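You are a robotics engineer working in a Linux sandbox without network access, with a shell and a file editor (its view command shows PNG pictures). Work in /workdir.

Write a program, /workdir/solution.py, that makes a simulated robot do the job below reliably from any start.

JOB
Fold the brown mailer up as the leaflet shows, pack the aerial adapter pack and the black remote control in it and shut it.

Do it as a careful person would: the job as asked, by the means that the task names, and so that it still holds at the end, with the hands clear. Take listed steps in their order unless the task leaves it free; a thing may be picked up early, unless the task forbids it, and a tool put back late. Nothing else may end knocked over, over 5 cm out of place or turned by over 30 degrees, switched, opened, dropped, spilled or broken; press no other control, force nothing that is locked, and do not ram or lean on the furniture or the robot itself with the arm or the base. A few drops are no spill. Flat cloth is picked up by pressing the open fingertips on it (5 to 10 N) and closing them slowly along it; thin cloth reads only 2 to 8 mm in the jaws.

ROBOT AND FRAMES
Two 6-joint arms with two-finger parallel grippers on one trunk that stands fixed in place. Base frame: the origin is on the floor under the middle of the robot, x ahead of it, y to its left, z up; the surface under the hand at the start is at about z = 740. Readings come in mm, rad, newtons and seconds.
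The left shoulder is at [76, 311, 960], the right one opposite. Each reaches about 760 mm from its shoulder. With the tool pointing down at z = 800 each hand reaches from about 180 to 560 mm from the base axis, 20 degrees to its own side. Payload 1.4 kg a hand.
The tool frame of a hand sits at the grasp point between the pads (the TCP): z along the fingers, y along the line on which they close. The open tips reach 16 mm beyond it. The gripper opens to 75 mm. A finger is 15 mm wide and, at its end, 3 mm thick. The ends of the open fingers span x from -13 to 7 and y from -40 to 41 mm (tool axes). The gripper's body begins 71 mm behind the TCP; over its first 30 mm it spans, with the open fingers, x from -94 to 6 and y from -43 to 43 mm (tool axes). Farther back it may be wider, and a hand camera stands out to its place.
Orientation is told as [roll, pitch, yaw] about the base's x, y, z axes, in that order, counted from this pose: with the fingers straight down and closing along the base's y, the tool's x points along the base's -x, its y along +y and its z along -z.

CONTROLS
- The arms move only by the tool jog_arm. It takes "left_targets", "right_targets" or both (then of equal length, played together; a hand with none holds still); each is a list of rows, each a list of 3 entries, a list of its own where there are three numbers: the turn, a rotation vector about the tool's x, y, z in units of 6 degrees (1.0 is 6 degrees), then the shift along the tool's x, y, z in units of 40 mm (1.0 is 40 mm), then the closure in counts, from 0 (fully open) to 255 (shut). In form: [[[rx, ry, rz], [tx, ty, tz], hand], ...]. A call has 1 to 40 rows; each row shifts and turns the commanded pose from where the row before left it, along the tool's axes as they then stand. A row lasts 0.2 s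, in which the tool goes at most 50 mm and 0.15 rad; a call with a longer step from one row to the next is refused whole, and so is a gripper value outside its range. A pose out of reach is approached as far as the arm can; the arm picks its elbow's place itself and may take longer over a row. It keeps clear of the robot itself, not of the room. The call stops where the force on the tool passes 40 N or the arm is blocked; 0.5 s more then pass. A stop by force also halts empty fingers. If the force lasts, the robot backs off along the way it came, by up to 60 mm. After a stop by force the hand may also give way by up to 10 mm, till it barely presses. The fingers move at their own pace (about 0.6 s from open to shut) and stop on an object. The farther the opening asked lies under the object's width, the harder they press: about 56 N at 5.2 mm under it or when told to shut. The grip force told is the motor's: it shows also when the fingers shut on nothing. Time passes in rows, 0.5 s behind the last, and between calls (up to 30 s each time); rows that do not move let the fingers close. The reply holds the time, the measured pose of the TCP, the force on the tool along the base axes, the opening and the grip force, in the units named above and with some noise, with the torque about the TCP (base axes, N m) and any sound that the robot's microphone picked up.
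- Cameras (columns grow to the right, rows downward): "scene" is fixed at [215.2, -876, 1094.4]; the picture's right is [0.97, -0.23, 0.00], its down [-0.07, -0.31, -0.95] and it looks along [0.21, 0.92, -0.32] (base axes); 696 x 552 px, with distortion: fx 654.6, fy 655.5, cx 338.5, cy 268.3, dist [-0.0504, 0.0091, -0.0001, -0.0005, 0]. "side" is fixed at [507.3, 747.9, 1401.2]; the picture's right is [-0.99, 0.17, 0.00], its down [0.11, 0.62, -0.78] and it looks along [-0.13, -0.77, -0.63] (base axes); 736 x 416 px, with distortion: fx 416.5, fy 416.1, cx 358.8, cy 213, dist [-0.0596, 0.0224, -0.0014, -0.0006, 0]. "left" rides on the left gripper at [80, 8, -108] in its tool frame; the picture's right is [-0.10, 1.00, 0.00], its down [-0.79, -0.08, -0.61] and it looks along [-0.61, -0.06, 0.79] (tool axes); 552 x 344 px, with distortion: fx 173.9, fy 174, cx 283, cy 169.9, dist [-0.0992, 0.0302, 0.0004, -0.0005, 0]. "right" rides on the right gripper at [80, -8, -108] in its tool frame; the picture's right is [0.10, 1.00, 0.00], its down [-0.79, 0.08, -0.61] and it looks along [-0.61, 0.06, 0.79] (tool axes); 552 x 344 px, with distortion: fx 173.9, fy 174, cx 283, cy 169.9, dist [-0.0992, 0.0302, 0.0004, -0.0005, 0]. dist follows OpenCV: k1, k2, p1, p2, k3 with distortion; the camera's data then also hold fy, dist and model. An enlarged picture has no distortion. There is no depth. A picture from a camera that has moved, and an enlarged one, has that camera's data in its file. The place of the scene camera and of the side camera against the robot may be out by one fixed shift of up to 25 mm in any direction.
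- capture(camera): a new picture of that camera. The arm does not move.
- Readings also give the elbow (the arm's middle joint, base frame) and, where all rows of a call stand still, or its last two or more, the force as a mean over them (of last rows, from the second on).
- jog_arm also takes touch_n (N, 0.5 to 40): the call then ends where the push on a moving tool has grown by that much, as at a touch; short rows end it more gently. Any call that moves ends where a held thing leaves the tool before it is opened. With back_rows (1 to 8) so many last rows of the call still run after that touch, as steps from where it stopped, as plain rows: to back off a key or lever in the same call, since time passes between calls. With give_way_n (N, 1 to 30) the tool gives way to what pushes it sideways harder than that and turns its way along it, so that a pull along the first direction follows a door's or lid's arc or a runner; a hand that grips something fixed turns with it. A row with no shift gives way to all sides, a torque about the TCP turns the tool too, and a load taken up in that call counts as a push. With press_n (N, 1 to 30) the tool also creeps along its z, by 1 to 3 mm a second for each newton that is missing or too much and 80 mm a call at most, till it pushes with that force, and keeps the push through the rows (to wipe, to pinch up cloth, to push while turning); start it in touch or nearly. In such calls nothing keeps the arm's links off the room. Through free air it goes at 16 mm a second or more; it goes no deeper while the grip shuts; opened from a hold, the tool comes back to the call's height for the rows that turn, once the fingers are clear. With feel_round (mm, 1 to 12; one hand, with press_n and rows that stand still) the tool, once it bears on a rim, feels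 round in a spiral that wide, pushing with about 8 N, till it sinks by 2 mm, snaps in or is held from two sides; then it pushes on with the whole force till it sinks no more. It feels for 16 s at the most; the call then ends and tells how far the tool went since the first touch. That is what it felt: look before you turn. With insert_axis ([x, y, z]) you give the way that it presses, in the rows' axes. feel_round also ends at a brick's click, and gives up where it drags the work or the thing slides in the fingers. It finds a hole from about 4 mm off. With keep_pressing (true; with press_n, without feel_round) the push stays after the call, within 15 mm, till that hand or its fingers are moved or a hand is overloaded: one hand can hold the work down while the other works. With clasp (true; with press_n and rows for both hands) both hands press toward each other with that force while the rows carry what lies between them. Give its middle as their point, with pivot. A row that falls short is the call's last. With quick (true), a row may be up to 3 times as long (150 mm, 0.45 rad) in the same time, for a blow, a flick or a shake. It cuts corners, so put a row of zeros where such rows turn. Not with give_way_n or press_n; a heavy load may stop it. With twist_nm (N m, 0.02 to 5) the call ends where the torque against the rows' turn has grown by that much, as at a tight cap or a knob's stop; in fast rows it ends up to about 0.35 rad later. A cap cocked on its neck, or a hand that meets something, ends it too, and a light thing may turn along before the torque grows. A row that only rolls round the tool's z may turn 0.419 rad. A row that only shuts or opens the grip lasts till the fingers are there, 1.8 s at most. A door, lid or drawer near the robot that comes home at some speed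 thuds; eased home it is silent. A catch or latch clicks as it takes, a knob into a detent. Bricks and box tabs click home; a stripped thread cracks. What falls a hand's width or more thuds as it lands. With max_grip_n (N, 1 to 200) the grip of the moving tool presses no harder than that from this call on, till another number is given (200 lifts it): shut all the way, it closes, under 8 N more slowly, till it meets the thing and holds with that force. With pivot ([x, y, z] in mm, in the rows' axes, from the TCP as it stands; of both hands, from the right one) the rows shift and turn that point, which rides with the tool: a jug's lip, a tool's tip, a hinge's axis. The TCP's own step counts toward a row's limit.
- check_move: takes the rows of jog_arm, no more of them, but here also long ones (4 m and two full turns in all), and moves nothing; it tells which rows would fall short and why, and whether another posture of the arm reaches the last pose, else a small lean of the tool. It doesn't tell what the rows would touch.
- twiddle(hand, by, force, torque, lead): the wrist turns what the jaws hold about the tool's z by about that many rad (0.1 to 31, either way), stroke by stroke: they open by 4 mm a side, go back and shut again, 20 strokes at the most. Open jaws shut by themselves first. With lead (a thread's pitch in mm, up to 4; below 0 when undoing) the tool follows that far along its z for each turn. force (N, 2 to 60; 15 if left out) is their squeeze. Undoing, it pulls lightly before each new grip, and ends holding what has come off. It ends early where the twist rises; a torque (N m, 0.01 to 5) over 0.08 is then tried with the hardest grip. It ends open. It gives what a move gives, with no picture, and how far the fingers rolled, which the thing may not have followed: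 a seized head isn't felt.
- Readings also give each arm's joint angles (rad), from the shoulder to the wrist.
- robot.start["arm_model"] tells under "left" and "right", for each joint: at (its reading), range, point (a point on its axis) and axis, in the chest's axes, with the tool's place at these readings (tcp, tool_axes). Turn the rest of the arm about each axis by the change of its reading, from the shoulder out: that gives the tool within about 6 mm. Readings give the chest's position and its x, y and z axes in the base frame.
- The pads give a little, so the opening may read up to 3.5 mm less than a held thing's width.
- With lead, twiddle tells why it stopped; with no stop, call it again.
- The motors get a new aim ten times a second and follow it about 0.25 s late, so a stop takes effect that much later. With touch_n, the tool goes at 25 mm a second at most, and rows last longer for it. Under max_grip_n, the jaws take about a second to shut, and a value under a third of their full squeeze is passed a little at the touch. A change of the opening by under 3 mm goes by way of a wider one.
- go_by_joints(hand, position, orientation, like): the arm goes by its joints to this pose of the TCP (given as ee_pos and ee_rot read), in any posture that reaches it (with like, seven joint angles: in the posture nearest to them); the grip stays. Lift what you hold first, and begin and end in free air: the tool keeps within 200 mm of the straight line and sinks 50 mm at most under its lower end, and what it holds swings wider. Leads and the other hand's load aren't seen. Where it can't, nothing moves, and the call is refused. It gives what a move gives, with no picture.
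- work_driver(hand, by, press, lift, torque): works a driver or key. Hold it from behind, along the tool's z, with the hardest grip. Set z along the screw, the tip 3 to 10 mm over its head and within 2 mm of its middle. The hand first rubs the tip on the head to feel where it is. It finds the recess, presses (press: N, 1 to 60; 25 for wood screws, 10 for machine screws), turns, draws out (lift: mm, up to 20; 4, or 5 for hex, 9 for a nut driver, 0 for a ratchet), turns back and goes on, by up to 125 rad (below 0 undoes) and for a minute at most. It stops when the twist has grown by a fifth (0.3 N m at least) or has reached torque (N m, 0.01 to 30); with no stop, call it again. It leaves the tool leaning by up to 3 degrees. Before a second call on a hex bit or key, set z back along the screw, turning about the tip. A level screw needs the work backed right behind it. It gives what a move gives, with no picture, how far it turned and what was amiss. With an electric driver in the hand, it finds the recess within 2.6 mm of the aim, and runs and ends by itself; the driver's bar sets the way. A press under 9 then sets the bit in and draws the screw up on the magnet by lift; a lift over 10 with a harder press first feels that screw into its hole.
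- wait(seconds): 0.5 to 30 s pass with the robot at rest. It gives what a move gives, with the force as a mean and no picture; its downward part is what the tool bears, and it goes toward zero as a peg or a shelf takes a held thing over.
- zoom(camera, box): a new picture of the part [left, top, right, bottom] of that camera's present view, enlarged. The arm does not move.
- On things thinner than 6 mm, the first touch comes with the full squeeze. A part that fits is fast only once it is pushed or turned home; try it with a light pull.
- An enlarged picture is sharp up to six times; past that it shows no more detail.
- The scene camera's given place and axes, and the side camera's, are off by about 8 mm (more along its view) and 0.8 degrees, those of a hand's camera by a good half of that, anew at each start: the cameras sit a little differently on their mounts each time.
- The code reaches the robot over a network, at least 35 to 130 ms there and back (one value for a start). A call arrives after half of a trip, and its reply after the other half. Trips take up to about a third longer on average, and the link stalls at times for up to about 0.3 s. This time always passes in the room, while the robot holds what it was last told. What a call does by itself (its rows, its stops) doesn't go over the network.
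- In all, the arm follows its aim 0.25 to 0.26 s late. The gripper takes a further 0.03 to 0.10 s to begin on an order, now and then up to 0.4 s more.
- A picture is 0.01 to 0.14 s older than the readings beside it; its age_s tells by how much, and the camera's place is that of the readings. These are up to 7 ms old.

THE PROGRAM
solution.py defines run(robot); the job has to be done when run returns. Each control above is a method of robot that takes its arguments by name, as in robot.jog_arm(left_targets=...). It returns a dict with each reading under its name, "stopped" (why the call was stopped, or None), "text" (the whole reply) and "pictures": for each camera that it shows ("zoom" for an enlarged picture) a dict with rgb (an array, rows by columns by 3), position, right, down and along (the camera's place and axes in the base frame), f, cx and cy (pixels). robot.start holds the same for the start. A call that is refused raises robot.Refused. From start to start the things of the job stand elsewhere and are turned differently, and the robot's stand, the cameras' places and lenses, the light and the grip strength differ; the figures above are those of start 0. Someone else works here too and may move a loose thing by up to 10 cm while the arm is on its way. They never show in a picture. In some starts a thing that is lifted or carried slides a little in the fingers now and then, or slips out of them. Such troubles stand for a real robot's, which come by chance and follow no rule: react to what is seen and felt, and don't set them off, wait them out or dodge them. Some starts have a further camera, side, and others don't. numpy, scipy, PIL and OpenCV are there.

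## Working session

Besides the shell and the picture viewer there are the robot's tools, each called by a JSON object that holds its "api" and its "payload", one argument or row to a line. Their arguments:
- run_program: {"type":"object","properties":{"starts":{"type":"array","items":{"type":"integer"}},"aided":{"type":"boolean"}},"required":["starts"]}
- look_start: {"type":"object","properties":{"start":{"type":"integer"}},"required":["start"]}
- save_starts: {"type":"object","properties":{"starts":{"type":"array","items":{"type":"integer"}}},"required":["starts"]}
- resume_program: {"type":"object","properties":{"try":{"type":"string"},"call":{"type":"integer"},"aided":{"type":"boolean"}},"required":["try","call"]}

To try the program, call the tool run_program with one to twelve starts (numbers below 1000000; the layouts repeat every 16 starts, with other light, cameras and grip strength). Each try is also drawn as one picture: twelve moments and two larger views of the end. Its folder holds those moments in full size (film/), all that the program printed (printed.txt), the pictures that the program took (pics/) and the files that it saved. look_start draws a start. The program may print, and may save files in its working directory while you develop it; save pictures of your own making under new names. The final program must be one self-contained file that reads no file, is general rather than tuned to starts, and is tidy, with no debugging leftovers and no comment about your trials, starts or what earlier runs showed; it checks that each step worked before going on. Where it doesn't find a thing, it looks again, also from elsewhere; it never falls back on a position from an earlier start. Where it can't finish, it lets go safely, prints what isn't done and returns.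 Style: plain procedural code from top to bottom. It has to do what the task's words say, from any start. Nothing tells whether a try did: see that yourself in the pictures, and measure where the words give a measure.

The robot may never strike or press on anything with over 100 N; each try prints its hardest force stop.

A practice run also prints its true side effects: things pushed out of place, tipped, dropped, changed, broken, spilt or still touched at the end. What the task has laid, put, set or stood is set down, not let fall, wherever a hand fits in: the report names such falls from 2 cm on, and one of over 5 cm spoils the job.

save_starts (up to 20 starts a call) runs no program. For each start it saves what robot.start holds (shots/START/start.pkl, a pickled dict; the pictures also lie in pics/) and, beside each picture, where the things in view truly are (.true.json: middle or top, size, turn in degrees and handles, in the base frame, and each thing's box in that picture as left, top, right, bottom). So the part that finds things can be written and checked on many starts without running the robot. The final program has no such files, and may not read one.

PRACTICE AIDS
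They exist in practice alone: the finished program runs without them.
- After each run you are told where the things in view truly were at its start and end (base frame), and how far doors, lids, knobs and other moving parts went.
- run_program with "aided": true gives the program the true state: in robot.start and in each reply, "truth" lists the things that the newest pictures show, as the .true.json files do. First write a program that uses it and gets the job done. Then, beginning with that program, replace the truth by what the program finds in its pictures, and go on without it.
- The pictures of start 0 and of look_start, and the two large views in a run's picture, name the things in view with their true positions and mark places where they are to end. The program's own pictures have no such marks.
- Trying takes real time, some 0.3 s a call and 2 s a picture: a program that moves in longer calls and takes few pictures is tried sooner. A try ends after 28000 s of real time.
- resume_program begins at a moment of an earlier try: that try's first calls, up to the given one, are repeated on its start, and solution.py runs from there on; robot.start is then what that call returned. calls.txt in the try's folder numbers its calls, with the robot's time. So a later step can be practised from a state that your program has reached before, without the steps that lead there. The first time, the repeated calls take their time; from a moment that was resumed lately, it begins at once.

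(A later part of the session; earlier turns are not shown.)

```bash
cd /workdir && cat src/c_vision.py
```

```text
# ---------------------------------------------------------------- seeing


def camera_pose(pic):
    R = np.array([pic["right"], pic["down"], pic["along"]], float).T
    return frame(Rotation.from_matrix(R).as_matrix(), pic["position"])


def project(pic, P):
    """Pixels of points given in the camera's own frame; nan for those that it cannot see."""
    z = np.where(P[..., 2] > 15, P[..., 2], np.nan)
    x, y = P[..., 0] / z, P[..., 1] / z
    if "dist" in pic:
        k1, k2, p1, p2, k3 = pic["dist"]
        r2 = x * x + y * y
        g = 1 + r2 * (k1 + r2 * (k2 + r2 * k3))
        x, y = x * g + 2 * p1 * x * y + p2 * (r2 + 2 * x * x), y * g + p1 * (r2 + 2 * y * y) + 2 * p2 * x * y
    return np.stack([pic["cx"] + pic["f"] * x, pic["cy"] + pic.get("fy", pic["f"]) * y], -1)


def rays(pic, px):
    """Directions, in the camera's frame, of pixels."""
    K = np.array([[pic["f"], 0, pic["cx"]], [0, pic.get("fy", pic["f"]), pic["cy"]], [0, 0, 1.0]])
    stop = (cv2.TERM_CRITERIA_COUNT, 30, 0)
    xy = cv2.undistortPointsIter(np.asarray(px, float).reshape(-1, 1, 2), K,
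                                 np.array(pic.get("dist", np.zeros(5)), float), None, None, stop)[:, 0]
    return np.c_[xy, np.ones(len(xy))]


def sample(image, px):
    px = np.nan_to_num(px, nan=-1e4).clip(-1e4, 1e4).astype(np.float32)
    flat = px.reshape(-1, 2)
    pad = np.zeros((-len(flat) % 1000, 2), np.float32)
    grid = np.vstack([flat, pad]).reshape(-1, 1000, 2)
    out = cv2.remap(image, grid, None, cv2.INTER_LINEAR, borderMode=cv2.BORDER_CONSTANT, borderValue=(np.nan,) * 4)
    return out.reshape((-1,) + image.shape[2:])[:len(flat)].reshape(px.shape[:-1] + image.shape[2:])


def outline_points(polygon, spacing):
    """Points along a polygon's sides, with the outward direction at each."""
    P = np.array(polygon, float)
    Q = np.roll(P, -1, 0)
    turn = np.sign(np.sum(P[:, 0] * Q[:, 1] - P[:, 1] * Q[:, 0]))
    points, normals = [], []
    for a, b in zip(P, Q):
        length = np.linalg.norm(b - a)
        n = int(round(length / spacing))
        for i in range(n):
            points.append(a + (b - a) * (i + 0.5) / n)
            normals.append(turn * vec(b[1] - a[1], a[0] - b[0]) / length)
    return np.array(points).reshape(-1, 2), np.array(normals).reshape(-1, 2)


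def in_polygon(polygon, P):
    A = np.array(polygon, float)
    B = np.roll(A, -1, 0)
    x, y = P[..., 0, None], P[..., 1, None]
    dy = np.where(B[:, 1] == A[:, 1], 1e-9, B[:, 1] - A[:, 1])
    crossing = ((A[:, 1] > y) != (B[:, 1] > y)) & (x < A[:, 0] + (y - A[:, 1]) * (B[:, 0] - A[:, 0]) / dy)
    return crossing.sum(-1) % 2 == 1


def on_blank(P):
    return np.any([in_polygon(p[3], P) for p in PANELS.values()], 0)


def blank_edges(spacing=4.0):
    points, normals = [], []
    for _, _, _, polygon in PANELS.values():
        p, n = outline_points(polygon, spacing)
        free = ~on_blank(p + 1.0 * n)
        points.append(p[free])
        normals.append(n[free])
    for slot in SLOTS:
        p, n = outline_points(slot, spacing)
        points.append(p)
        normals.append(-n)
    p, n = np.vstack(points), np.vstack(normals)
    return np.c_[p, np.full(len(p), CARD)], np.c_[n, np.zeros(len(n))]


BLANK_EDGE, BLANK_NORMAL = blank_edges()


def hand_hulls(opening):
    """The gripper as convex pieces, in its tool frame."""
    hulls = [[(x, y, z) for x in (-94, 6) for y in (-43, 43) for z in (-92, -69)],
             [(-44 + 33 * np.cos(a), 33 * np.sin(a), z) for a in np.arange(0, 6.2, 0.5) for z in (-92, -200)]]
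    for s in (1, -1):
        hulls.append([(x, s * (opening / 2 + y), z) for z, fin, thick in ((16, -6, 3), (-54, -86, 24), (-71, -90, 24))
                      for x in (fin, 7) for y in (-0.5, thick)])
    return [np.array(h, float) for h in hulls]


def hidden_by_hands(pic):
    mask = np.zeros(pic["rgb"].shape[:2], np.uint8)
    view = inv(pic["pose"])
    for hand, (T, opening) in pic["hands"].items():
        hulls = hand_hulls(opening)
        if hand != pic["hand"]:
            hulls.append(np.array([(x, y, z) for x in (-14, 106) for y in (-24, 24) for z in (-138, -102)], float))
        for hull in hulls:
            edges = np.linspace(hull[:, None], hull[None], 5).reshape(-1, 3)
            P = apply(view @ T, edges)
            P = P[(P[:, 2] > 16) & (np.hypot(P[:, 0], P[:, 1]) < 2.6 * P[:, 2])]
            if len(P) > 2:
                cv2.fillConvexPoly(mask, cv2.convexHull(np.round(project(pic, P)).astype(np.int32)), 1)
    size = 7 if S["sightings"] else 25
    return cv2.dilate(mask, np.ones((size, size), np.uint8)) > 0


def camera_at(pic, e):
    return true_pose(pic["hand"], pic["q"], e) @ twist(e[6:12]) @ pic["mount"]


def prepare(pic, hand=None):
    pic = dict(pic, hand=hand, hands={h: (where(h), S["last"][h + "_width"]) for h in HANDS})
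    if hand:
        pic["q"] = read_joints(S["last"], hand)
        pic["mount"] = inv(forward(S["chain"][hand], pic["q"])[0]) @ camera_pose(pic)
    pic["pose"] = camera_at(pic, S["error"][hand]) if hand else camera_pose(pic)
    rgb = cv2.GaussianBlur(pic["rgb"].astype(np.float32), (0, 0), 0.6)
    hidden = hidden_by_hands(pic)
    warmth = np.log((rgb[..., 0] + 4) / (rgb[..., 2] + 4))
    grey = (np.abs(warmth - 0.03) < 0.17) & (rgb[..., 1] > 70) & ~hidden
    level = np.median(warmth[grey]) if grey.sum() > 2000 else 0.03
    pic["warmth"] = np.where(hidden, np.nan, warmth - level).astype(np.float32)
    pic["brown"] = np.where(hidden, np.nan, rgb[..., 0] - np.exp(level) * rgb[..., 2]).astype(np.float32)
    pic["light"] = np.where(hidden, np.nan, rgb.mean(-1)).astype(np.float32)
    return pic


def look(hand):
    return prepare(S["robot"].capture(camera=hand)["pictures"][hand], hand)


MAP_STEP = 4.0
MAP = np.stack(np.meshgrid(np.arange(40, 860, MAP_STEP), np.arange(-700, 700, MAP_STEP), indexing="ij"), -1)


def from_above(pic, image, height):
    """A picture's image laid out on MAP at this height over the table; nan where it is not seen."""
    P = apply(inv(pic["pose"]), np.dstack([MAP, np.full(MAP.shape[:2], TABLE + height)]))
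    P[np.hypot(P[..., 0], P[..., 1]) > 2.4 * P[..., 2]] = np.nan
    return sample(image, project(pic, P))


def flat_at(x, y, yaw):
    return frame(rot_z(yaw), (x, y, TABLE))


def spot_blank(pics):
    """The place of the flat blank, to a centimetre or two, and how well it matches there (0 to 1)."""
    votes = []
    for pic in pics:
        card = np.clip((pic["warmth"] - 0.21) / 0.1, -1, 1) * (pic["light"] > 45)
        votes.append(from_above(pic, card.astype(np.float32), CARD))
    votes = np.array(votes)
    vote = np.nansum(votes, 0) / np.maximum(1, np.isfinite(votes).sum(0))
    half = 80
    grid = np.stack(np.meshgrid(*2 * [np.arange(-half, half + 1) * MAP_STEP], indexing="ij"), -1)
    shape = on_blank(grid).astype(np.float32)
    shape = 2 * shape - cv2.dilate(shape, np.ones((13, 13), np.uint8))
    padded = np.pad(vote.astype(np.float32), half)
    best = (-1.0, None)
    for yaw in range(-180, 180, 3):
        turned = cv2.warpAffine(shape, cv2.getRotationMatrix2D((half, half), yaw, 1), shape.shape)
        score = cv2.matchTemplate(padded, turned, cv2.TM_CCORR) / np.abs(shape).sum()
        i = np.unravel_index(score.argmax(), score.shape)
        if score[i] > best[0]:
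            best = (score[i], flat_at(*MAP[i], yaw))
    return best[1], best[0]


def find_edges(pic, px, across, reach):
    """How far along `across` the nearest step from card to not card lies from each pixel; nan if none."""
    s = np.arange(-reach - 1, reach + 1.01, 0.25)
    profile = sample(pic["brown"], px[:, None] + s[None, :, None] * across[:, None])
    step = np.nan_to_num(profile[:, :-8] - profile[:, 8:])
    s = s[4:-4]
    k = (step * np.exp(-0.5 * (s / reach) ** 2)).argmax(1)
    found = (step[np.arange(len(k)), k] > 9) & (k > 0) & (k < len(s) - 1)
    return np.where(found, s[k], np.nan)


def edge_pixels(pic, view, points, normals, along):
    """The pixels of edge points, and the picture's direction across the edge, away from the card."""
    P = apply(view, points)
    P[np.hypot(P[:, 0], P[:, 1]) > 2.4 * P[:, 2]] = np.nan
    px = project(pic, P)
    t = project(pic, apply(view, points + 0.5 * along)) - px
    outward = project(pic, apply(view, points + 0.5 * normals)) - px
    across = np.c_[t[:, 1], -t[:, 0]] / (np.linalg.norm(t, axis=1)[:, None] + 1e-9)
    return px, across * np.sign((across * outward).sum(1))[:, None]


def fit_camera(pic, B, reaches=(24, 24, 16, 16, 12, 8, 5, 3, 3, 2)):
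    """The camera's pose in the frame of the flat blank, its covariance, and the share of edges that fit."""
    C = inv(B) @ pic["pose"]
    scale = vec(1, 1, 1, 0.004, 0.004, 0.004)
    along = np.cross((0, 0, 1.0), BLANK_NORMAL)
    for reach in reaches:
        px, across = edge_pixels(pic, inv(C), BLANK_EDGE, BLANK_NORMAL, along)
        seen = np.isfinite(sample(pic["brown"], px))
        miss = find_edges(pic, px, across, reach)
        ok = np.isfinite(miss)
        if ok.sum() < 40:
            return C, None, 0.0
        J = np.array([((project(pic, apply(inv(C @ twist(d)), BLANK_EDGE[ok])) - px[ok]) * across[ok]).sum(1)
                      for d in np.diag(0.1 * scale)]).T / 0.1
        J, miss, x = np.nan_to_num(J), miss[ok], np.zeros(6)
        for _ in range(6):
            weight = 1 / (1 + ((miss - J @ x) / max(0.5, reach / 5)) ** 2)
            H = J.T @ (J * weight[:, None]) + 0.02 * np.eye(6)
            x = np.linalg.solve(H, J.T @ (weight * miss))
        C = C @ twist(x * scale)
    return C, 4 * np.linalg.inv(H) * np.outer(scale, scale), (np.abs(miss) < 1).sum() / seen.sum()


def sight_blank(pics):
    """Adds these pictures of the flat blank, which lies at the newest of S["places"], to what is known of the arms."""
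    count = 0
    for pic in pics:
        pic["pose"] = camera_at(pic, S["error"][pic["hand"]])
        C, cov, share = fit_camera(pic, flat_at(*S["places"][-1]))
        pic["dbg"] = (C, share)
        if share > 0.5:
            cov = cov + np.diag(np.r_[3 * [0.6], 3 * [0.004]] ** 2)
            keep = {k: pic[k] for k in ("hand", "q", "mount")}
            S["sightings"].append((keep, len(S["places"]) - 1, C, np.linalg.inv(np.linalg.cholesky(cov))))
            count += 1
    if count:
        adjust()
    return count


ERROR_MEAN = np.r_[np.radians([0, -0.5, 0.8]), np.zeros(12)]
ERROR_SD = np.r_[np.radians([0.6, 0.3, 0.5, 3.0, 2.0, 3.0]), 6, 6, 6, np.radians([0.4, 0.4, 0.3]), 4, 4, 4]


def slope(f, x, step):
    y = f(x)
    return y, np.array([f(x + d) - y for d in np.diag(step)]).T / step


def adjust():
    """Fits the errors of both arms and the blank's places to all sightings."""
    x = np.r_[S["error"]["left"], S["error"]["right"], np.ravel(S["places"])]
    step = np.r_[ERROR_SD, 1, 1, 1] * 1e-3
    for _ in range(3):
        H, g = 1e-4 * np.eye(len(x)), np.zeros(len(x))
        terms = []
        for i, hand in enumerate(HANDS):
            def prior(e):
                off = true_pose(hand, S["usual"][hand], e) - forward(S["chain"][hand], S["usual"][hand])[0]
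                return (np.r_[e[:12], off[:3, 3]] - ERROR_MEAN) / ERROR_SD
            own = np.arange(15) + 15 * i
            terms.append((own, *slope(prior, x[own], step[:15]), 1.0))
        for pic, place, C, whiten in S["sightings"]:
            def miss(e):
                D = inv(flat_at(*e[15:]) @ C) @ camera_at(pic, e)
                return whiten @ np.r_[D[:3, 3], cv2.Rodrigues(D[:3, :3])[0][:, 0]]
            own = np.r_[np.arange(15) + 15 * HANDS.index(pic["hand"]), np.arange(3) + 30 + 3 * place]
            r, J = slope(miss, x[own], step)
            terms.append((own, r, J, (1 + r @ r / 20) ** -0.5))
        for own, r, J, weight in terms:
            H[np.ix_(own, own)] += weight * J.T @ J
            g[own] += weight * J.T @ r
        x = x - np.linalg.solve(H, g)
    S["error"] = {hand: x[15 * i:15 * i + 15] for i, hand in enumerate(HANDS)}
    S["places"] = list(x[30:].reshape(-1, 3))
    S["box"] = flat_at(*S["places"][-1])
    S["dbg"] = np.array([t[1] for t in terms[2:]])


PLAIN = {"f": 100.0, "cx": 220.0, "cy": 140.0}
PLAIN_RAYS = np.dstack([*np.meshgrid((np.arange(440) - 220) / 100, (np.arange(280) - 140) / 100), np.ones((280, 440))])
PANEL_EDGES = {name: outline_points(panel[3], 4.0) for name, panel in PANELS.items()}


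def silhouette(view, frames):
    """The mailer as the camera PLAIN would see it."""
    mask = np.zeros(PLAIN_RAYS.shape[:2], np.uint8)
    for name, T in frames.items():
        polygon = np.array(PANELS[name][3])
        P = apply(view @ T, np.c_[polygon, np.full(len(polygon), CARD / 2)])
        if P[:, 2].min() < 20:
            P = np.linspace(P, np.roll(P, -1, 0), 30, axis=1).reshape(-1, 3)
            P = P[P[:, 2] >= 20]
        if len(P) > 2:
            cv2.fillPoly(mask, [np.round(8 * project(PLAIN, P)).astype(np.int32)], 1, shift=3)
    return mask


def card_votes(pic):
    """For each pixel of PLAIN: above 0 where the picture shows card, below where it does not."""
    if "votes" not in pic:
        card = np.clip((pic["warmth"] - 0.21) / 0.1, -1, 1) * np.clip(pic["light"] / 30 - 0.3, 0, 1)
        votes = np.nan_to_num(sample(card.astype(np.float32), project(pic, 100 * PLAIN_RAYS)))
        pic["votes"] = (votes / np.linalg.norm(PLAIN_RAYS, axis=-1) ** 3).astype(np.float32)
    return pic["votes"]


def overlap(pics, B, angles):
    frames = panel_frames(angles)
    return sum(float((card_votes(pic) * silhouette(inv(pic["pose"]) @ B, frames)).sum()) for pic in pics)


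def search_mailer(pics, B, angles, ranges):
    """Moves the mailer and turns the creases in `ranges` till it covers the card in the pictures best."""
    angles = dict(angles)
    best = overlap(pics, B, angles)
    for size in (16, 8, 4):
        for name, (low, high) in ranges.items():
            tried = np.arange(low, high + 1, 8.0) if size == 16 else np.clip(angles.get(name, 0) + vec(-size, size) / 2, low, high)
            for angle in tried:
                score = overlap(pics, B, {**angles, name: angle})
                if score > best + 2:
                    best, angles[name] = score, angle
        for _ in range(8):
            shifts = [B @ frame(rot_z(s * d[2] * size / 3), s * size * vec(*d[:2], 0)) for d in np.eye(3) for s in (1, -1)]
            scores = [overlap(pics, C, angles) for C in shifts]
            if max(scores) < best + 2:
                break
            best, B = max(scores), shifts[int(np.argmax(scores))]
    return B, angles


def outline_seen(pic, view, frames):
    """For each panel, the points of its edge that border on something else than card in this picture."""
    mask = silhouette(view, frames).astype(np.float32)
    out = {}
    for name, (points, normals) in PANEL_EDGES.items():
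        V = view @ frames[name]
        face = CARD * (inv(V)[2, 3] > CARD / 2)
        points, normals = np.c_[points, np.full(len(points), face)], np.c_[normals, np.zeros(len(points))]
        along = np.cross((0, 0, 1.0), normals)
        plain, across = edge_pixels(PLAIN, V, points, normals, along)
        free = sample(mask, plain + 2.5 * across) < 0.2
        px, across = edge_pixels(pic, V, points, normals, along)
        free &= np.isfinite(sample(pic["brown"], px))
        if free.any():
            out[name] = (points[free], px[free], across[free])
    return out


def fit_mailer(pics, B, angles, free, reaches=(10, 8, 5, 3, 3, 2)):
    """Fits the mailer's place and the creases named in `free` to its outline. Also tells the share that fits."""
    sd = np.r_[20, 20, 8, np.full(len(free), 10.0), np.tile(np.r_[3 * [0.6], 3 * [0.004]], len(pics))]
    n = 3 + len(free)

    def state(x):
        x = x * sd
        now = {**angles, **{name: angles.get(name, 0.0) + d for name, d in zip(free, x[3:n])}}
        return B @ frame(rot_z(x[2]), (*x[:2], 0)), now, [pic["pose"] @ twist(d) for pic, d in zip(pics, x[n:].reshape(-1, 6))]

    x, share = np.zeros(len(sd)), 0.0
    for reach in reaches:
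        placed, now, cameras = state(x)
        frames = panel_frames(now)
        edges = [(i, name, *edge) for i, pic in enumerate(pics)
                 for name, edge in outline_seen(pic, inv(cameras[i]) @ placed, frames).items()]
        if not edges:
            break
        miss = np.concatenate([find_edges(pics[i], px, across, reach) for i, _, _, px, across in edges])

        def shifts(y):
            placed, now, cameras = state(y)
            frames, views = panel_frames(now), [inv(C) @ placed for C in cameras]
            return np.concatenate([((project(pics[i], apply(views[i] @ frames[name], points)) - px) * across).sum(1)
                                   for i, name, points, px, across in edges])
        ok = np.isfinite(miss)
        share = np.mean(np.abs(np.nan_to_num(miss, nan=9)) < 1.3)
        J, miss, d = np.nan_to_num(slope(shifts, x, np.full(len(x), 1e-3))[1][ok]), miss[ok], np.zeros(len(x))
        for _ in range(6):
            weight = 0.3 / (1 + ((miss - J @ d) / max(0.6, reach / 5)) ** 2)
            H = J.T @ (J * weight[:, None]) + np.eye(len(x))
            d = np.linalg.solve(H, J.T @ (weight * miss) - x)
        x = x + d
    return (*state(x)[:2], share)
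```

```bash
cd /workdir && cat src/d_steps.py; cat w/mock.py w/t15.py w/t16.py; ls w; ls start0 start0/pics; cat runs/060_start15/printed.txt | head -30
```

```text
# ---------------------------------------------------------------- finding and placing the blank

SURVEY = [(300, 330, 970, 0), (400, 170, 970, 0), (410, 135, 940, 90)]
GAUGING = [(330, 150, 820, 90), (380, 130, 810, 0, 60), (400, 110, 800, 0, 25, 0), (380, 110, 800, 90, 45)]


def must(why):
    if why:
        raise Trouble(f"a move was cut short: {why}")


def both_look(*pose):
    must(move({hand: [own_side(hand, *pose)] for hand in HANDS}, opening={hand: 75 for hand in HANDS}, rest=1))
    return [look(hand) for hand in HANDS]


def find_blank(pics):
    B, match = spot_blank(pics)
    S["places"].append(vec(*B[:2, 3], yaw_of(B)))
    if match < 0.35 or not sight_blank(pics):
        raise Trouble("the flat mailer was not found")


def survey():
    pics = [pic for pose in SURVEY for pic in both_look(*pose)]
    find_blank(pics)
    for pose in GAUGING:
        sight_blank(both_look(*pose))
    for pic in pics:
        pic["pose"] = camera_at(pic, S["error"][pic["hand"]])
    return pics


def table_light(pic):
    """The picture's brightness from above, as a multiple of the table's."""
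    light, warmth = from_above(pic, pic["light"], 0), from_above(pic, pic["warmth"], 0)
    bare = (np.abs(warmth) < 0.08) & (np.abs(MAP[..., 0] - 430) < 150) & (np.abs(MAP[..., 1]) < 450)
    return light / np.median(light[bare]) if bare.sum() > 200 else light * np.nan


def leaflet_foot(pics):
    """How far ahead the leaflet's stand begins."""
    white = np.max([np.nan_to_num(table_light(pic)) > 1.18 for pic in pics], 0)
    white &= (MAP[..., 0] > 540) & (np.abs(MAP[..., 1]) < 200)
    white = cv2.morphologyEx(white.astype(np.uint8), cv2.MORPH_OPEN, np.ones((2, 5), np.uint8))
    parts = cv2.connectedComponentsWithStats(white)[2][1:]
    feet = [MAP[top, 0, 0] for _, top, width, height, _ in parts if max(width, height) * MAP_STEP > 120]
    return min(feet, default=600.0)


def drag_path(A, B, far):
    """Places for the blank from A to B on which it stays short of x = far."""
    far = max(far, apply(A, BLANK_EDGE)[:, 0].max())
    path = []
    for t in np.linspace(0, 1, 25):
        T = blend(A @ frame(p=(0, 45, 0)), B @ frame(p=(0, 45, 0)), t) @ frame(p=(0, -45, 0))
        T[0, 3] -= max(0, apply(T, BLANK_EDGE)[:, 0].max() - far)
        path.append(T)
    return path


def drag_grips(path, far):
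    """Two points of the blank, as far apart as can be, that the hands can follow along the path."""
    grid = np.stack(np.meshgrid(np.arange(-210, 211, 15.0), np.arange(-105, 271, 15.0)), -1).reshape(-1, 2)
    ring = 16 * np.array([(np.cos(a), np.sin(a)) for a in np.arange(8) * np.pi / 4])
    grid = grid[on_blank(grid[:, None] + ring).all(1)]
    grid = np.c_[grid, np.zeros(len(grid))]
    tracks = np.array([apply(T, grid) for T in path])
    good = {}
    for hand in HANDS:
        reach = np.hypot(tracks[..., 0] - 76, tracks[..., 1] - 311 * SIDE[hand])
        good[hand] = np.flatnonzero(((tracks[..., 0] > 285) & (reach > 230) & (reach < 450) & (tracks[..., 0] < far - 70)).all(0))
    if not len(good["left"]) or not len(good["right"]):
        return None
    y = tracks[..., 1]
    apart = (y[:, good["left"], None] - y[:, None, good["right"]]).min(0)
    i, j = np.unravel_index(apart.argmax(), apart.shape)
    return {"left": grid[good["left"][i]], "right": grid[good["right"][j]]} if apart[i, j] > 125 else None


def drag_blank(goal, far):
    """Slides the flat blank to its working place under the fingertips of both hands."""
    for _ in range(6):
        d, a = gap(S["box"], goal)
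        if d < 18 and a < 0.12:
            return
        path, grips = drag_path(S["box"], goal, far), None
        while len(path) > 2 and not (grips := drag_grips(path, far)):
            path = path[:-2]
        if not grips:
            break

        def tips(T, height, hand):
            x, y, z = apply(T, grips[hand])
            return own_side(hand, x, SIDE[hand] * y, z + height, 0, 20) @ frame(p=(0, 0, -16))
        must(move({hand: [tips(path[0], 50, hand)] for hand in HANDS}, opening={hand: 0 for hand in HANDS}))
        must(move({hand: [tips(path[0], 12, hand), tips(path[0], -12, hand)] + [tips(T, -12, hand) for T in path[::2]]
                   + [tips(path[-1], 40, hand)] for hand in HANDS}, mm=15))
        pics = both_look(350, 140, 900, 0)
        B = search_mailer(pics, path[-1], {}, {})[0]
        S["places"].append(vec(*B[:2, 3], yaw_of(B)))
        if not sight_blank(pics):
            find_blank(pics + both_look(*SURVEY[0]))
        note("dragged", path[-1])
    raise Trouble("the flat mailer could not be slid into place")
# offline dry run: kinematics + clearance to panels (S['angles']).  usage: exec after col.py
from scipy.spatial import cKDTree
PGRID={}
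for n_,(_,_,_,poly_) in PANELS.items():
    P_=np.array(poly_);g_=np.stack(np.meshgrid(np.arange(P_[:,0].min(),P_[:,0].max(),5),np.arange(P_[:,1].min(),P_[:,1].max(),5)),-1).reshape(-1,2)
    g_=np.vstack([g_[in_polygon(poly_,g_)],outline_points(poly_,4)[0]]);PGRID[n_]=np.c_[g_,np.full(len(g_),1.5)]
TREES={}
def ptree():
    a=S.get('angles',{});k=tuple(sorted(a.items()))
    if k not in TREES:
        F=panel_frames(a);TREES[k]=(cKDTree(np.vstack([apply(F[n],g) for n,g in PGRID.items()])),np.concatenate([[n]*len(g) for n,g in PGRID.items()]))
    return TREES[k]
real_pressing=pressing;FF=True
def pressing(hand,T,*a): return real_pressing(hand,T,*a) if FF else T
class Mock:
    class Refused(Exception): pass
    def __init__(s,start):
        s.start=start;s.r=dict(start);s.t=0;s.rows=0
        s.ch={h:arm_chain(start,h) for h in HANDS};s.T={h:read_pose(start,h) for h in HANDS};s.q={h:read_joints(start,h) for h in HANDS};s.w={h:75. for h in HANDS}
        s.pts={};s.worst={};s.trace=[];s.hold={};s.near={}
    def parts(s,h):
        w=round(s.w[h]/5)*5
        if w not in s.pts:
            P=hand_parts(w);P['fin']=np.vstack([P.pop('f+'),P.pop('f-')]);P['tip']=P['fin'][P['fin'][:,2]>-15];P['fin']=P['fin'][P['fin'][:,2]<=-15]
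            b=P['body'];P['body']=b[(np.abs(b[:,1])>42)|(b[:,0]<-93)|(b[:,0]>5)|(b[:,2]>-72)]
            st={'fin':7,'tip':3,'body':4,'cyl':3,'cam':4}
            s.pts[w]=(np.vstack([p[::st[k]] for k,p in P.items()]),np.concatenate([[k]*len(p[::st[k]]) for k,p in P.items()]))
        return s.pts[w]
    def P(s,h): return apply(s.T[h],s.parts(h)[0])
    def low(s,k,v):
        s.worst[k]=min(s.worst.get(k,1e9),round(float(v)))
    def jog_arm(s,left_targets=None,right_targets=None,**o):
        R={h:r for h,r in (('left',left_targets),('right',right_targets)) if r}
        n={len(r) for r in R.values()};assert len(n)==1 and max(n)<=40
        for i in range(max(n)):
            for h,r in R.items():
                rv,t,g=r[i];rv=np.radians(6)*np.array(rv);t=40*np.array(t)
                assert np.linalg.norm(t)<=50.01 and np.linalg.norm(rv)<=0.1501,(h,t,rv)
                s.T[h]=s.T[h]@frame(rot(rv),t);s.w[h]=max(s.hold.get(h,0),75*(1-g/255))
                s.q[h],m=inverse(s.ch[h],s.T[h],s.q[h]);s.low('miss',-m)
                mar=np.degrees(np.minimum(s.q[h]-s.ch[h]['range'][:,0],s.ch[h]['range'][:,1]-s.q[h]));s.low(f'j{h[0]}{mar.argmin()+1}',mar.min())
                P=s.P(h);J=forward(s.ch[h],s.q[h])[1]
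                s.low('minx',min(P[:,0].min(),J[3:5,0].min()))
                lf=np.abs(P[:,1])<230
                if lf.any(): s.low('-maxx',-(P[lf,0]-np.minimum(P[lf,2]-740,250)*.5).max())
                c=apply(s.T[h],(88,0,-120));s.low('cam',max(c[0]-180,c[2]-860));s.low('j5x',J[4,0])
                if not FF:
                    names=s.parts(h)[1];s.low('bodyz',P[(names!='tip'),2].min()-740)
                    tr,pn=ptree();iB=inv(S['box']);d,k=tr.query(apply(iB,P),distance_upper_bound=25)
                    A=np.vstack([np.linspace(J[i],J[i+1],8) for i in (2,3,4)]);da,ka=tr.query(apply(iB,A),distance_upper_bound=70)
                    for dd,kk,nn in ((d-1.5,k,names),(da-43,ka,np.array(['arm']*len(A)))):
                        for j in np.flatnonzero(dd<25):
                            key=f'{h[0]}.{nn[j]}/{pn[kk[j]]}';s.near[key]=min(s.near.get(key,99),round(dd[j]))
            if np.linalg.norm(s.T['left'][:3,3]-s.T['right'][:3,3])<400: s.low('gap',cKDTree(s.P('left')).query(s.P('right'))[0].min())
            s.t+=.2;s.trace.append({h:(s.T[h].copy(),s.w[h]) for h in HANDS})
        s.t+=.6
        return s.reply()
    def wait(s,seconds): s.t+=seconds;return s.reply()
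    def reply(s):
        r=dict(s.r,stopped=None,time_s=s.t,text='')
        for h in HANDS:
            r[h+'_ee_pos']=s.T[h][:3,3].copy();r[h+'_ee_rot']=Rotation.from_matrix(s.T[h][:3,:3]@DOWN).as_euler('xyz')
            q=np.zeros(7);q[JOINTS]=s.q[h];r[h+'_joint angles']=q;r[h+'_width']=s.w[h]
        return r
    def capture(s,camera): return {'pictures':{camera:s.start['pictures'][camera]}}
def mock(n=15):
    m=Mock(pickle.load(open(f'/workdir/shots/{n}/start.pkl','rb')));begin(m);S['box']=t_box({'truth':things(n)})[0];S['places']=[vec(*S['box'][:2,3],yaw_of(S['box']))];return m
QUIET=False;LIM=18
def note(t,want=None):
    m=S['robot']
    lim=dict(miss=0,cam=20,j5x=215,minx=160,bodyz=10,gap=45)
    o=[f'{k}={v}' for k,v in sorted(m.worst.items()) if v<lim.get(k,12 if k[0]=='j' else -560)]
    flat=('floor','outer','top','inner')
    o+=[f'{k}={v}' for k,v in sorted(m.near.items()) if v<(LIM if not('tip/' in k or 'fin/' in k) else 10) and not('tip/floor' in k)]
    if o and not QUIET: print('  ',t,f't={m.t:.0f}',*o)
    m.worst={};m.near={}
def say(*a): print(*a)
def snap(*a,**k): pass
def mark(n): pass
def look(h): return None
def things(n):
    import json
    return [t for f in glob.glob(f'/workdir/shots/{n}/pics/*.true.json') for t in json.load(open(f))['things']]
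exec(open('/workdir/w/col.py').read());exec(open('/workdir/w/mock.py').read())
FF=False
m=mock();S['box']=flat_at(390,0,-90);S['flip']=1;L,R=HANDS
both_look(340,220,880);m.worst={};m.near={}
S['angles']={'back':75,'front':88,**{a+' ear'+b:-30 for a in('front','back') for b in '+-'}}
hold_front(L,R);fold_ears(R);let_go(L);S['flip']=-1
hold_front(R,L);fold_ears(L);roll_side(L,R);let_go(R);S['flip']=1
S['angles']['back']=86
hold_front(L,R);roll_side(R,L);let_go(L)
exec(open('/workdir/w/col.py').read());exec(open('/workdir/w/mock.py').read())
m=mock();S['box']=flat_at(395,0,-90);S['flip']=1;L,R=HANDS
print(np.degrees(S['chain'][R]['range']).round().tolist())
def marg(T,h=R):
    q,miss=inverse(S['chain'][h],T,S['usual'][h],limited=False)
    r=S['chain'][h]['range'];mm=np.degrees(np.minimum(q-r[:,0],r[:,1]-q))
    return f"{mm.min():4.0f}j{mm.argmin()+1}" if miss<1 else '  --- '
for name,p in (('wing',(55,56.5,135)),('tuck',(55,56.5,205)),('entry',(60,-45,95))):
    print(name,'rows lean, cols fin yaw (0=fin down,90=toward lid,180=up)')
    print('    ',*[f'{y:6d}' for y in range(-30,211,30)])
    for lean in (30,45,55,65,75,85):
        print(f'{lean:4d}',*[marg(tip(p,y,lean,180)) for y in range(-30,211,30)])
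all_scene.png
all_side.png
body.pkl
build.sh
cal1.pkl
cal1.py
cal2.py
col.py
dev.py
e1.py
e10.py
e11.py
e12.py
e13.py
e14.py
e15.py
e16.py
e17.py
e2.py
e3.py
e4.py
e5.py
e6.py
e7.py
e8.py
e9.py
grip.py
l.sh
logs.sh
m.png
mock.py
mont.py
out.sh
reach.py
rect.png
rect.py
sv_11.pkl
sv_14.pkl
sv_6.pkl
sv_8.pkl
t1.py
t10.py
t11.py
t12.py
t13.py
t14.py
t15.py
t16.py
t2.py
t3.py
t4.py
t5.py
t6.py
t7.py
t8.py
t9.py
top.py
start0:
pics

start0/pics:
000_left.json
000_left.png
000_right.json
000_right.png
000_scene.json
000_scene.png
000_side.json
000_side.png
```

View /workdir/start0/pics/000_scene.png

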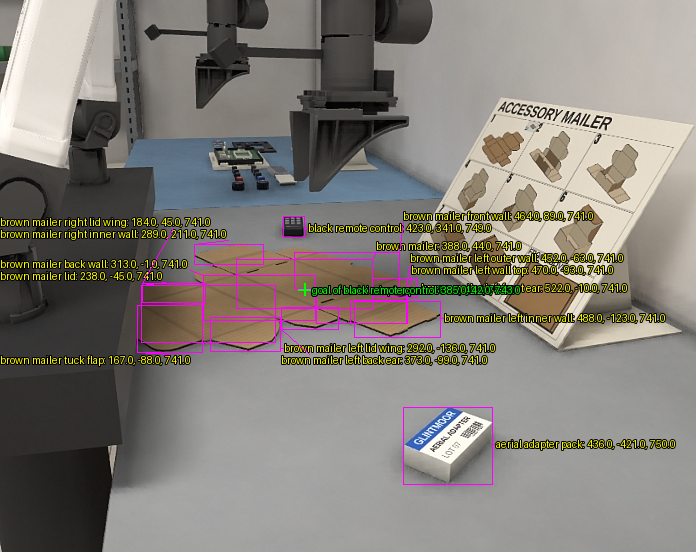

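```bash
cd /workdir && ls runs/060_start15 runs/060_start15/pics runs/060_start15/film; cat runs/060_start15/log.txt | cut -c1-250; cat w/col.py w/mont.py w/logs.sh; ls *.png w/*.png; cat w/e16.py w/e17.py
```

```text
runs/060_start15:
calls.txt
film
film.png
log.txt
mark_end.pkl
mark_one.pkl
pics
printed.txt
solution.py

runs/060_start15/film:
00_278s.png
01_293s.png
02_293s.png
03_310s.png
04_327s.png
05_327s.png
06_344s.png
07_344s.png
08_367s.png
09_387s.png
10_387s.png
11_396s.png

runs/060_start15/pics:
158_side.json
158_side.png
179_zoom.json
179_zoom.png
210_zoom.json
210_zoom.png
219_left.json
219_left.png
220_right.json
220_right.png
221_zoom.json
221_zoom.png
222_zoom.json
222_zoom.png
start t=281 L[-197 -17 108]F[0 1 0]w0g43 R[56 -56 40]F[1 0 18]w3g56 off0,3,1,z1,t0 back=68 backE+=92 front=89 frontE+=93 frontE-=94
upright t=286 L[-76 64 37]F[-2 3 1]w0g43 off0,3,1,z1,t0 back=92 backE-=92 lid=7
tilted t=292 L[-252 -28  28]F[0 0 0]w0g43 R[61 -53 51]F[-2 2 -1]w3g56 off2,4,1,z16,t8 back=86 outer+=6
under t=293 L[-186 -30  10]F[-1 0 -1]w0g43 off2,4,1,z16,t8 
down t=296 R[58 -56 40]F[0 1 21]w3g57 off3,4,0,z1,t0 inner-=6 outer+=1 outer-=12 top-=7
stands t=300 L[-91 20 81]F[-2 0 1]w0g43 off3,4,0,z0,t0 inner-=2 outer-=90 top-=4
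rolled t=309 L[-82 19 19]F[2 0 0]w22g1 off4,6,-1,z1,t0 backE-=89 frontE-=89 inner-=97 top-=73
squeezed t=310 L[-84 20 20]F[-1 0 0]w9g35 off5,7,-1,z0,t0 inner-=112 top-=68
eased t=311 L[-83 21 21]F[0 1 -1]w15g0 off5,7,-1,z0,t0 inner-=107
gripped t=313 L[-84 21 21]F[-1 -1 1]w9g9 off5,7,-1,z1,t0 inner-=111
palm 0 t=314 L[-85 24 19]F[0 -7 8]w9g10 off5,7,-1,z0,t0 inner-=108 top-=73
palm 10 t=316 [heard: click, click] L[-86 23 17]F[1 -4 16]w9g10 off5,7,-1,z0,t0 inner-=100 top-=80
palm 20 t=318 L[-89 19 12]F[0 -3 25]w10g10 off5,7,-1,z0,t0 inner-=94 top-=86
palm 28 t=320 L[-90 16  7]F[1 -2 34]w10g10 off5,7,-1,z1,t0 inner-=90 top-=90
seated t=327 L[-198 -31 121]F[1 -3 1]w30g0 off4,7,-1,z1,t0 
let go t=332 R[197 -60 133]F[-1 -1 0]w40g0 off3,5,0,z0,t0 
MARK one call 119
held t=342 L[-59 -59 37]F[0 1 18]w2g56 R[212 -2 120]F[0 -2 0]w0g43 off0,0,-1,z1,t0 
upright t=346 R[78 61 29]F[-1 4 -1]w0g43 off1,-0,-1,z1,t1 back=88
tilted t=352 L[-65 -60 47]F[1 1 -1]w2g56 R[258 -32 27]F[0 0 0]w0g43 off-4,-4,0,z14,t8 
under t=354 R[189 -33  7]F[1 0 -1]w0g43 off-4,-4,0,z14,t8 
down t=356 L[-62 -62 37]F[-2 0 18]w2g56 off-4,-2,0,z1,t0 inner+=6 outer+=11 top+=6
stands t=361 R[96 19 75]F[1 1 -2]w0g43 off-6,0,1,z1,t0 inner+=2 outer+=85 top+=3
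rolled t=369 R[78 14 17]F[0 -1 -1]w22g1 off-7,3,2,z1,t0 backE+=90 frontE+=89 inner+=88 outer+=89 top+=79
squeezed t=370 L[-63 -60 37]F[-1 -1 21]w3g56 R[83 15 17]F[0 -2 0]w9g37 off-7,4,2,z0,t0 inner+=109 top+=71
eased t=371 R[81 18 19]F[0 0 0]w14g0 off-7,4,2,z1,t0 
gripped t=373 R[81 19 21]F[0 -1 0]w8g37 off-7,4,2,z1,t0 
palm 0 t=374 R[83 22 20]F[0 -6 8]w8g37 off-7,4,2,z0,t0 
palm 10 t=376 off-7,4,2,z0,t0 
palm 20 t=378 R[87 18 12]F[0 -5 25]w8g37 off-7,4,2,z0,t0 
palm 28 t=380 R[90 15 9]F[-3 -3 33]w8g37 off-7,4,2,z0,t0 
seated t=386 R[200 -32 120]F[1 0 0]w30g0 off-7,4,2,z1,t0 top+=81
let go t=392 L[-195 -62 134]F[1 -2 -1]w39g0 off-1,1,0,z0,t0 inner+=98
MARK end call 152
# offline clearance / reach helper
import pickle,sys,glob
for f in sorted(glob.glob('/workdir/src/[a-y]_*.py')): exec(open(f).read())
exec(open('/workdir/w/dev.py').read())
class R0: start=pickle.load(open('/workdir/shots/15/start.pkl','rb'))
begin(R0)
def boxpts(x,y,z,d=6):
    g=np.array(np.meshgrid(*[np.linspace(a,b,max(2,int(abs(b-a)/d)+1)) for a,b in (x,y,z)])).reshape(3,-1).T
    return g
def hand_parts(w):
    P={}
    for s,n in ((1,'f+'),(-1,'f-')):
        pts=[]
        for z in np.r_[16:-57:-3,-57:-72:-5]:
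            t=np.interp(-z,[-16,12,54,71],[3,7.5,26,26]);xf=np.interp(-z,[-16,57],[-5.5,-90])
            for x in np.linspace(xf,6.5,max(3,int((6.5-xf)/4))):
                for y in (0,t/2,t): pts.append((x,s*(w/2+y),z))
        P[n]=np.array(pts)
    P['body']=boxpts((-94,6),(-43,43),(-92,-71))
    a=np.radians(np.arange(0,360,15))
    P['cyl']=np.array([(-44+31*np.cos(t),31*np.sin(t),z) for t in a for z in range(-195,-91,8)])
    P['cam']=np.vstack([boxpts((68,106),(-22,22),(-138,-102)),boxpts((-14,70),(-6,6),(-128,-114))])
    return P
def seg_dist(poly,P):
    A=np.array(poly,float);B=np.roll(A,-1,0);d=B-A
    t=np.clip(((P[:,None]-A)*d).sum(-1)/(d*d).sum(-1),0,1)
    return np.linalg.norm(P[:,None]-A-t[...,None]*d,axis=-1).min(1)
def clear(T,w,angles,lim=8,skip=()):
    """T in the box frame"""
    F=panel_frames(angles);out={}
    for pn,pts in hand_parts(w).items():
        W=apply(T,pts)
        if W[:,2].min()<lim and 'table' not in skip: out[pn+'/table']=round(W[:,2].min(),1)
        for n,(_,_,_,poly) in PANELS.items():
            if n in skip: continue
            L=apply(inv(F[n]),W);h=np.abs(L[:,2]-1.5)-1.5;m=h<lim
            if not m.any(): continue
            L=L[m];h=h[m];ins=in_polygon(poly,L[:,:2]);e=seg_dist(poly,L[:,:2])
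            d=np.where(ins,h,np.hypot(np.maximum(h,0),e))
            pen=ins&(h<1.5)
            v=-e[pen].max() if pen.any() and (L[ins,2].min()<0 and L[ins,2].max()>3) else d.min()
            if v<lim: out[pn+'/'+n]=round(float(v),1)
    return out
def hh(Tl,wl,Tr,wr):
    from scipy.spatial import cKDTree
    a=apply(Tl,np.vstack(list(hand_parts(wl).values())));b=apply(Tr,np.vstack(list(hand_parts(wr).values())))
    return round(cKDTree(a).query(b)[0].min())
def tp(p,yaw=0,lean=0,toward=0,pt=(0,0,16)):
    T=tool([0,0,0],yaw,lean,toward); T[:3,3]=np.array(p,float)-T[:3,:3]@np.array(pt,float)
    return T
def reach(hand,T,x0s=(310,360,420),y0=0):
    o=[]
    for x0 in x0s:
        W=frame(rot_z(-90),[x0,y0,740])@T;ch=S['chain'][hand];best=None
        for q6 in (0,1.5,-1.5):
            q=S['q'][hand].copy();q[5]=q6;q[0]=np.arctan2(W[1,3]-ch['point'][0][1],W[0,3]-76);q[4]=np.pi/2
            q,m=inverse(ch,W,q)
            mar=np.degrees(np.minimum(q-ch['range'][:,0],ch['range'][:,1]-q))
            if best is None or (round(m,1),-mar.min())<best[0]: best=((round(m,1),-mar.min()),mar.argmin()+1)
        pts=apply(W,np.vstack(list(hand_parts(0).values())))
        o.append(f"{x0}:"+(f"miss{best[0][0]:.0f}" if best[0][0]>.5 else f"{-best[0][1]:.0f}")+f"(j{best[1]}) x{pts[:,0].min():.0f}..{pts[:,0].max():.0f}")
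    return ' '.join(o)
def draw(items,angles,views=((0,0),(90,0),(0,90),(35,30)),sc=1.1,size=460):
    F=panel_frames(angles);ims=[]
    for az,el in views:
        a,e=np.radians([az,el]);r=vec(np.cos(a),np.sin(a),0);f=vec(-np.sin(a)*np.cos(e),np.cos(a)*np.cos(e),-np.sin(e));up=np.cross(r,f)
        pj=lambda P:np.c_[size/2+sc*P@r,size*(.8-.3*np.sin(e))-sc*P@up].astype(np.int32)
        im=np.full((size,size,3),255,'u1')
        for T,w in items:
            for n,p in hand_parts(w).items():
                ov=im.copy();cv2.fillConvexPoly(ov,cv2.convexHull(pj(apply(T,p if n!='cam' else p[p[:,0]>67]))),(120,120,120) if n[0]!='f' else (200,80,0));im=cv2.addWeighted(im,.55,ov,.45,0)
        for n,(_,_,_,poly) in PANELS.items():
            cv2.polylines(im,[pj(apply(F[n],np.c_[poly,np.full(len(poly),1.5)]))],True,(0,60,200),1,cv2.LINE_AA)
        ims.append(im)
    return np.hstack(ims)
def solve(hand,W):
    ch=S['chain'][hand];best=None
    for q6 in (0,1.5,-1.5):
        q=S['q'][hand].copy();q[5]=q6;q[0]=np.arctan2(W[1,3]-ch['point'][0][1],W[0,3]-76);q[4]=np.pi/2
        q,m=inverse(ch,W,q)
        mar=np.degrees(np.minimum(q-ch['range'][:,0],ch['range'][:,1]-q))
        k=(round(m,1),-mar.min())
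        if best is None or k<best[0]: best=(k,q,mar.argmin()+1)
    return best
def armclear(hand,B,T,angles):
    """joint margin, min x of hand, clearance of arm links (centre line distance) to panels"""
    k,q,j=solve(hand,B@T)
    _,P,_=forward(S['chain'][hand],q)
    pts=np.vstack([np.linspace(P[i],P[i+1],12) for i in (2,3,4)])
    W=apply(inv(B),pts);F=panel_frames(angles);best=(1e9,'')
    for n,(_,_,_,poly) in PANELS.items():
        L=apply(inv(F[n]),W);ins=in_polygon(poly,L[:,:2]);d=np.where(ins,abs(L[:,2]),np.hypot(L[:,2],seg_dist(poly,L[:,:2])))
        best=min(best,(round(d.min()),n))
    hp=apply(B@T,np.vstack(list(hand_parts(0).values())))
    return (f"miss{k[0]:.0f}" if k[0]>.5 else f"{-k[1]:.0f}")+f"(j{j}) x{hp[:,0].min():.0f} w{P[3:5,0].min():.0f} arm{best}"
def boxat(x,y,vdir): return frame(rot_z(vdir-90),[x,y,740])
import sys,cv2,numpy as np,os
def mont(files,out,cols=3,W=640):
    ims=[]
    for f in files:
        im=cv2.imread(f); im=cv2.resize(im,(W,int(im.shape[0]*W/im.shape[1])),interpolation=cv2.INTER_AREA)
        cv2.putText(im,os.path.basename(f)[:-4],(5,18),0,0.55,(0,255,255),1); ims.append(im)
    rows=[]
    for i in range(0,len(ims),cols):
        r=ims[i:i+cols];H=max(x.shape[0] for x in r)
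        r=[np.pad(x,((0,H-x.shape[0]),(0,0),(0,0))) for x in r]
        while len(r)<cols:r.append(np.zeros_like(r[0]))
        rows.append(np.hstack(r))
    cv2.imwrite(out,np.vstack(rows))
if __name__=='__main__':
    mont(sys.argv[3:],'/workdir/w/m.png',int(sys.argv[1]),int(sys.argv[2]))
#!/bin/bash
n=$(ls -d /workdir/runs/* | tail -1 | sed 's/.*runs\///; s/_.*//')
for d in /workdir/runs/${1:-$n}_*; do echo "== $d"; cat $d/log.txt | cut -c1-${2:-230}; done
w/all_scene.png
w/all_side.png
w/m.png
w/rect.png
def main(robot):
    robot=restore(robot,'049','turned');S['flip']=1
    L,R=HANDS;folder=R
    robot.capture(camera='side');S['last']=robot.wait(seconds=0.5);relocate()
    hold_front(L,R)
    move({folder: [tip((200, 30, 110), 20, 43, 190)]})
    s=1;towards=(190, 188, 160, 132)
    def at(e, r=38, off=7, w=29):
        u, v = rot_z(-e)[:2, :2] @ (r, off)
        return tip((90 + u, s * (56.5 + v), w), 20, 46, np.interp(e, (-40, 0, 90, 165), towards))
    def b(t): brief(t,['back','back ear+','lid','wing+'],R)
    b('s')
    move({folder: [at(-20, 90, 20, 45)]}, mm=25);b('a')
    move({folder: [at(-40, 55, 20)]}, mm=25);b('b')
    for e in (-40,-15,10,35,60):
        move({folder:[at(e)]},mm=14);b(str(e))
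        if e in(10,35): snap(r=130,c=(90,60,70))
def main(robot):
    robot=restore(robot,'047','end');L,R=HANDS;folder,holder=R,L
    S['flip']=1;robot.capture(camera='side');N=['outer+','top+','inner+','front','back','front ear+','back ear+']
    def at(u,w,lean,opening=0): return tip((u, -32, w), 90, lean, 180, opening, 10)
    must(move({folder: [at(270,45,45),at(250,12,55),at(205,12,55)]}, mm=20, opening={folder: 0})); brief("under",N,R)
    for u,w,lean in ((180,13,57),(165,22,60),(148,24,62),(135,32,62),(120,43,62),(105,50,60),(95,52,60),(95,85,60)):
        must(move({folder: [at(u,w,lean)]}, mm=12)); brief(f"{u} {w}",N,R)
    snap()
    for u, w, lean, opening in ((133, 24, 60, 75), (112, 24, 60, 75), (94, 24, 60, 75), (93, 28, 45, 72), (93, 30, 30, 64), (93, 30, 15, 52), (93, 28, 0, 40), (93, 28, 0, 28), (93, 28, 0, 18), (90, 28, 0, 0)):
        must(move({folder: [at(u,w,lean,opening)]}, mm=12, opening={folder: opening})); brief(f"roll {u} {lean} {opening}",N,R)
        if opening in (64, 40, 0): snap(r=150,c=(60,0,50))
    must(move({folder: [at(90,28,0)]}, opening={folder: 30})); brief("open",N,R)
    must(move({folder: [at(90,95,0), at(190,110,10)]}, mm=25)); brief("rolled",N,R);snap(r=130,c=(60,0,40));snap('side',r=130,c=(60,0,40))ls: cannot access '*.png': No such file or directory
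```

```bash
cd /workdir/runs/060_start15 && python3 /workdir/w/mont.py 2 640 pics/219_left.png pics/220_right.png pics/221_zoom.png pics/222_zoom.png; ls /workdir/runs | head -70; ls /workdir/runs/002*/pics /workdir/runs/003*/pics
```

```text
002_start0
003_start15
004_start0
005_start13
006_start13
007_start15
008_start15
009_start15
010_start15
011_start15
012_start15
013_start15
014_start11
014_start14
014_start6
014_start8
015_start13
015_start3
015_start8
016_start0
016_start15
017_start15
018_start0
018_start15
019_start15
020_start15
021_start15
022_start15
023_start15
024_start15
025_start15
026_start15
027_start15
028_start15
029_start15
030_start15
031_start15
032_start15
033_start15
034_start15
035_start15
036_start15
037_start15
038_start15
039_start15
041_start15
042_start15
043_start15
044_start15
045_start15
046_start15
047_start15
048_start15
049_start15
050_start15
051_start15
052_start15
053_start15
054_start15
055_start15
056_start15
057_start15
058_start15
059_start15
060_start15
/workdir/runs/002_start0/pics:
000_left.json
000_left.png
000_right.json
000_right.png
000_scene.json
000_scene.png
000_side.json
000_side.png
001_zoom.json
001_zoom.png
002_zoom.json
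002_zoom.png
003_zoom.json
003_zoom.png
004_zoom.json
004_zoom.png
005_zoom.json
005_zoom.png
006_zoom.json
006_zoom.png

/workdir/runs/003_start15/pics:
000_left.json
000_left.png
000_right.json
000_right.png
000_scene.json
000_scene.png
000_side.json
000_side.png
001_zoom.json
001_zoom.png
002_zoom.json
002_zoom.png
003_zoom.json
003_zoom.png
004_zoom.json
004_zoom.png
005_zoom.json
005_zoom.png
006_zoom.json
006_zoom.png
007_zoom.json
007_zoom.png
008_zoom.json
008_zoom.png
009_zoom.json
009_zoom.png
```

View /workdir/w/m.png

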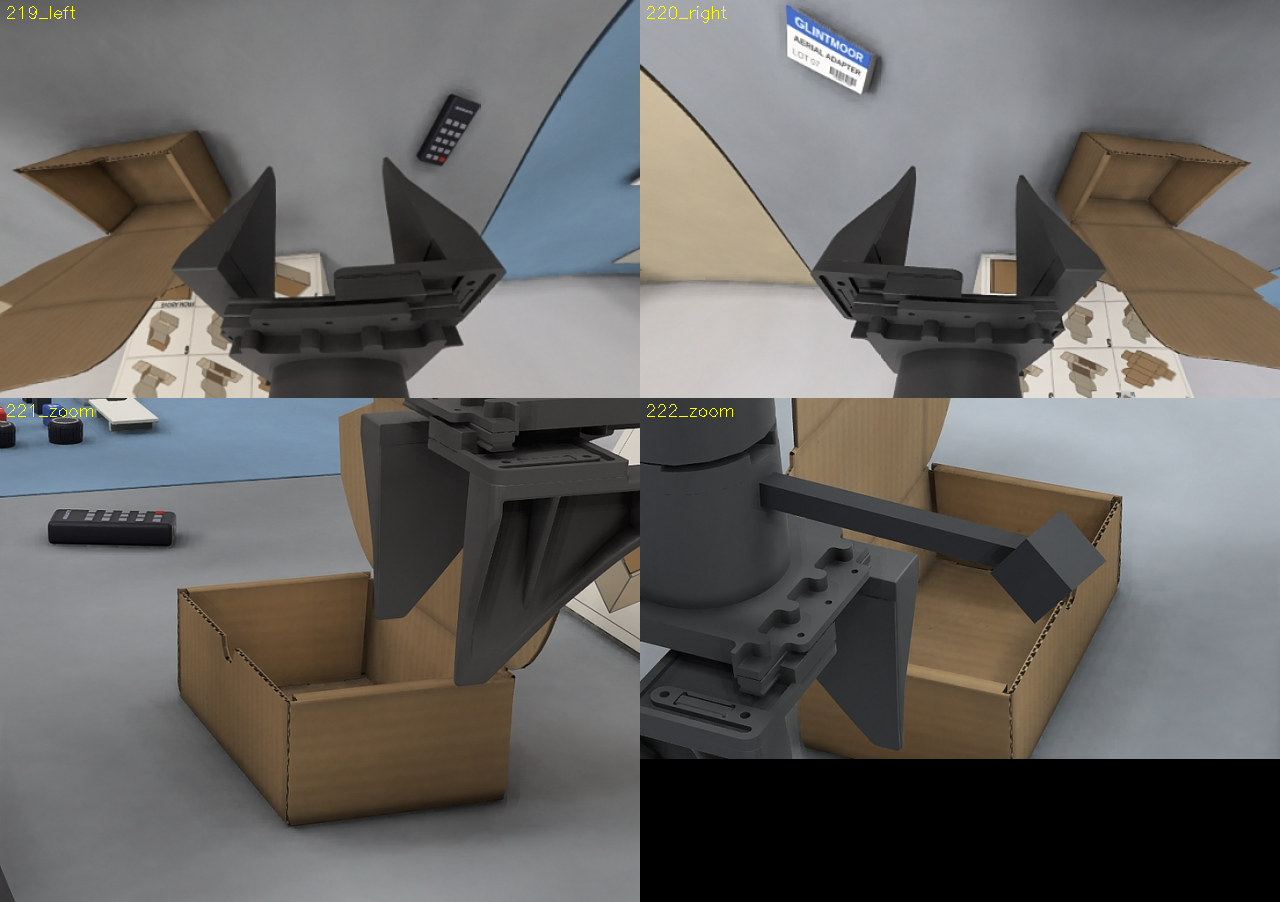

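```bash
cd /workdir && python3 w/mont.py 3 500 runs/003_start15/pics/00[1-6]_zoom.png
```

```text
(no output)
```

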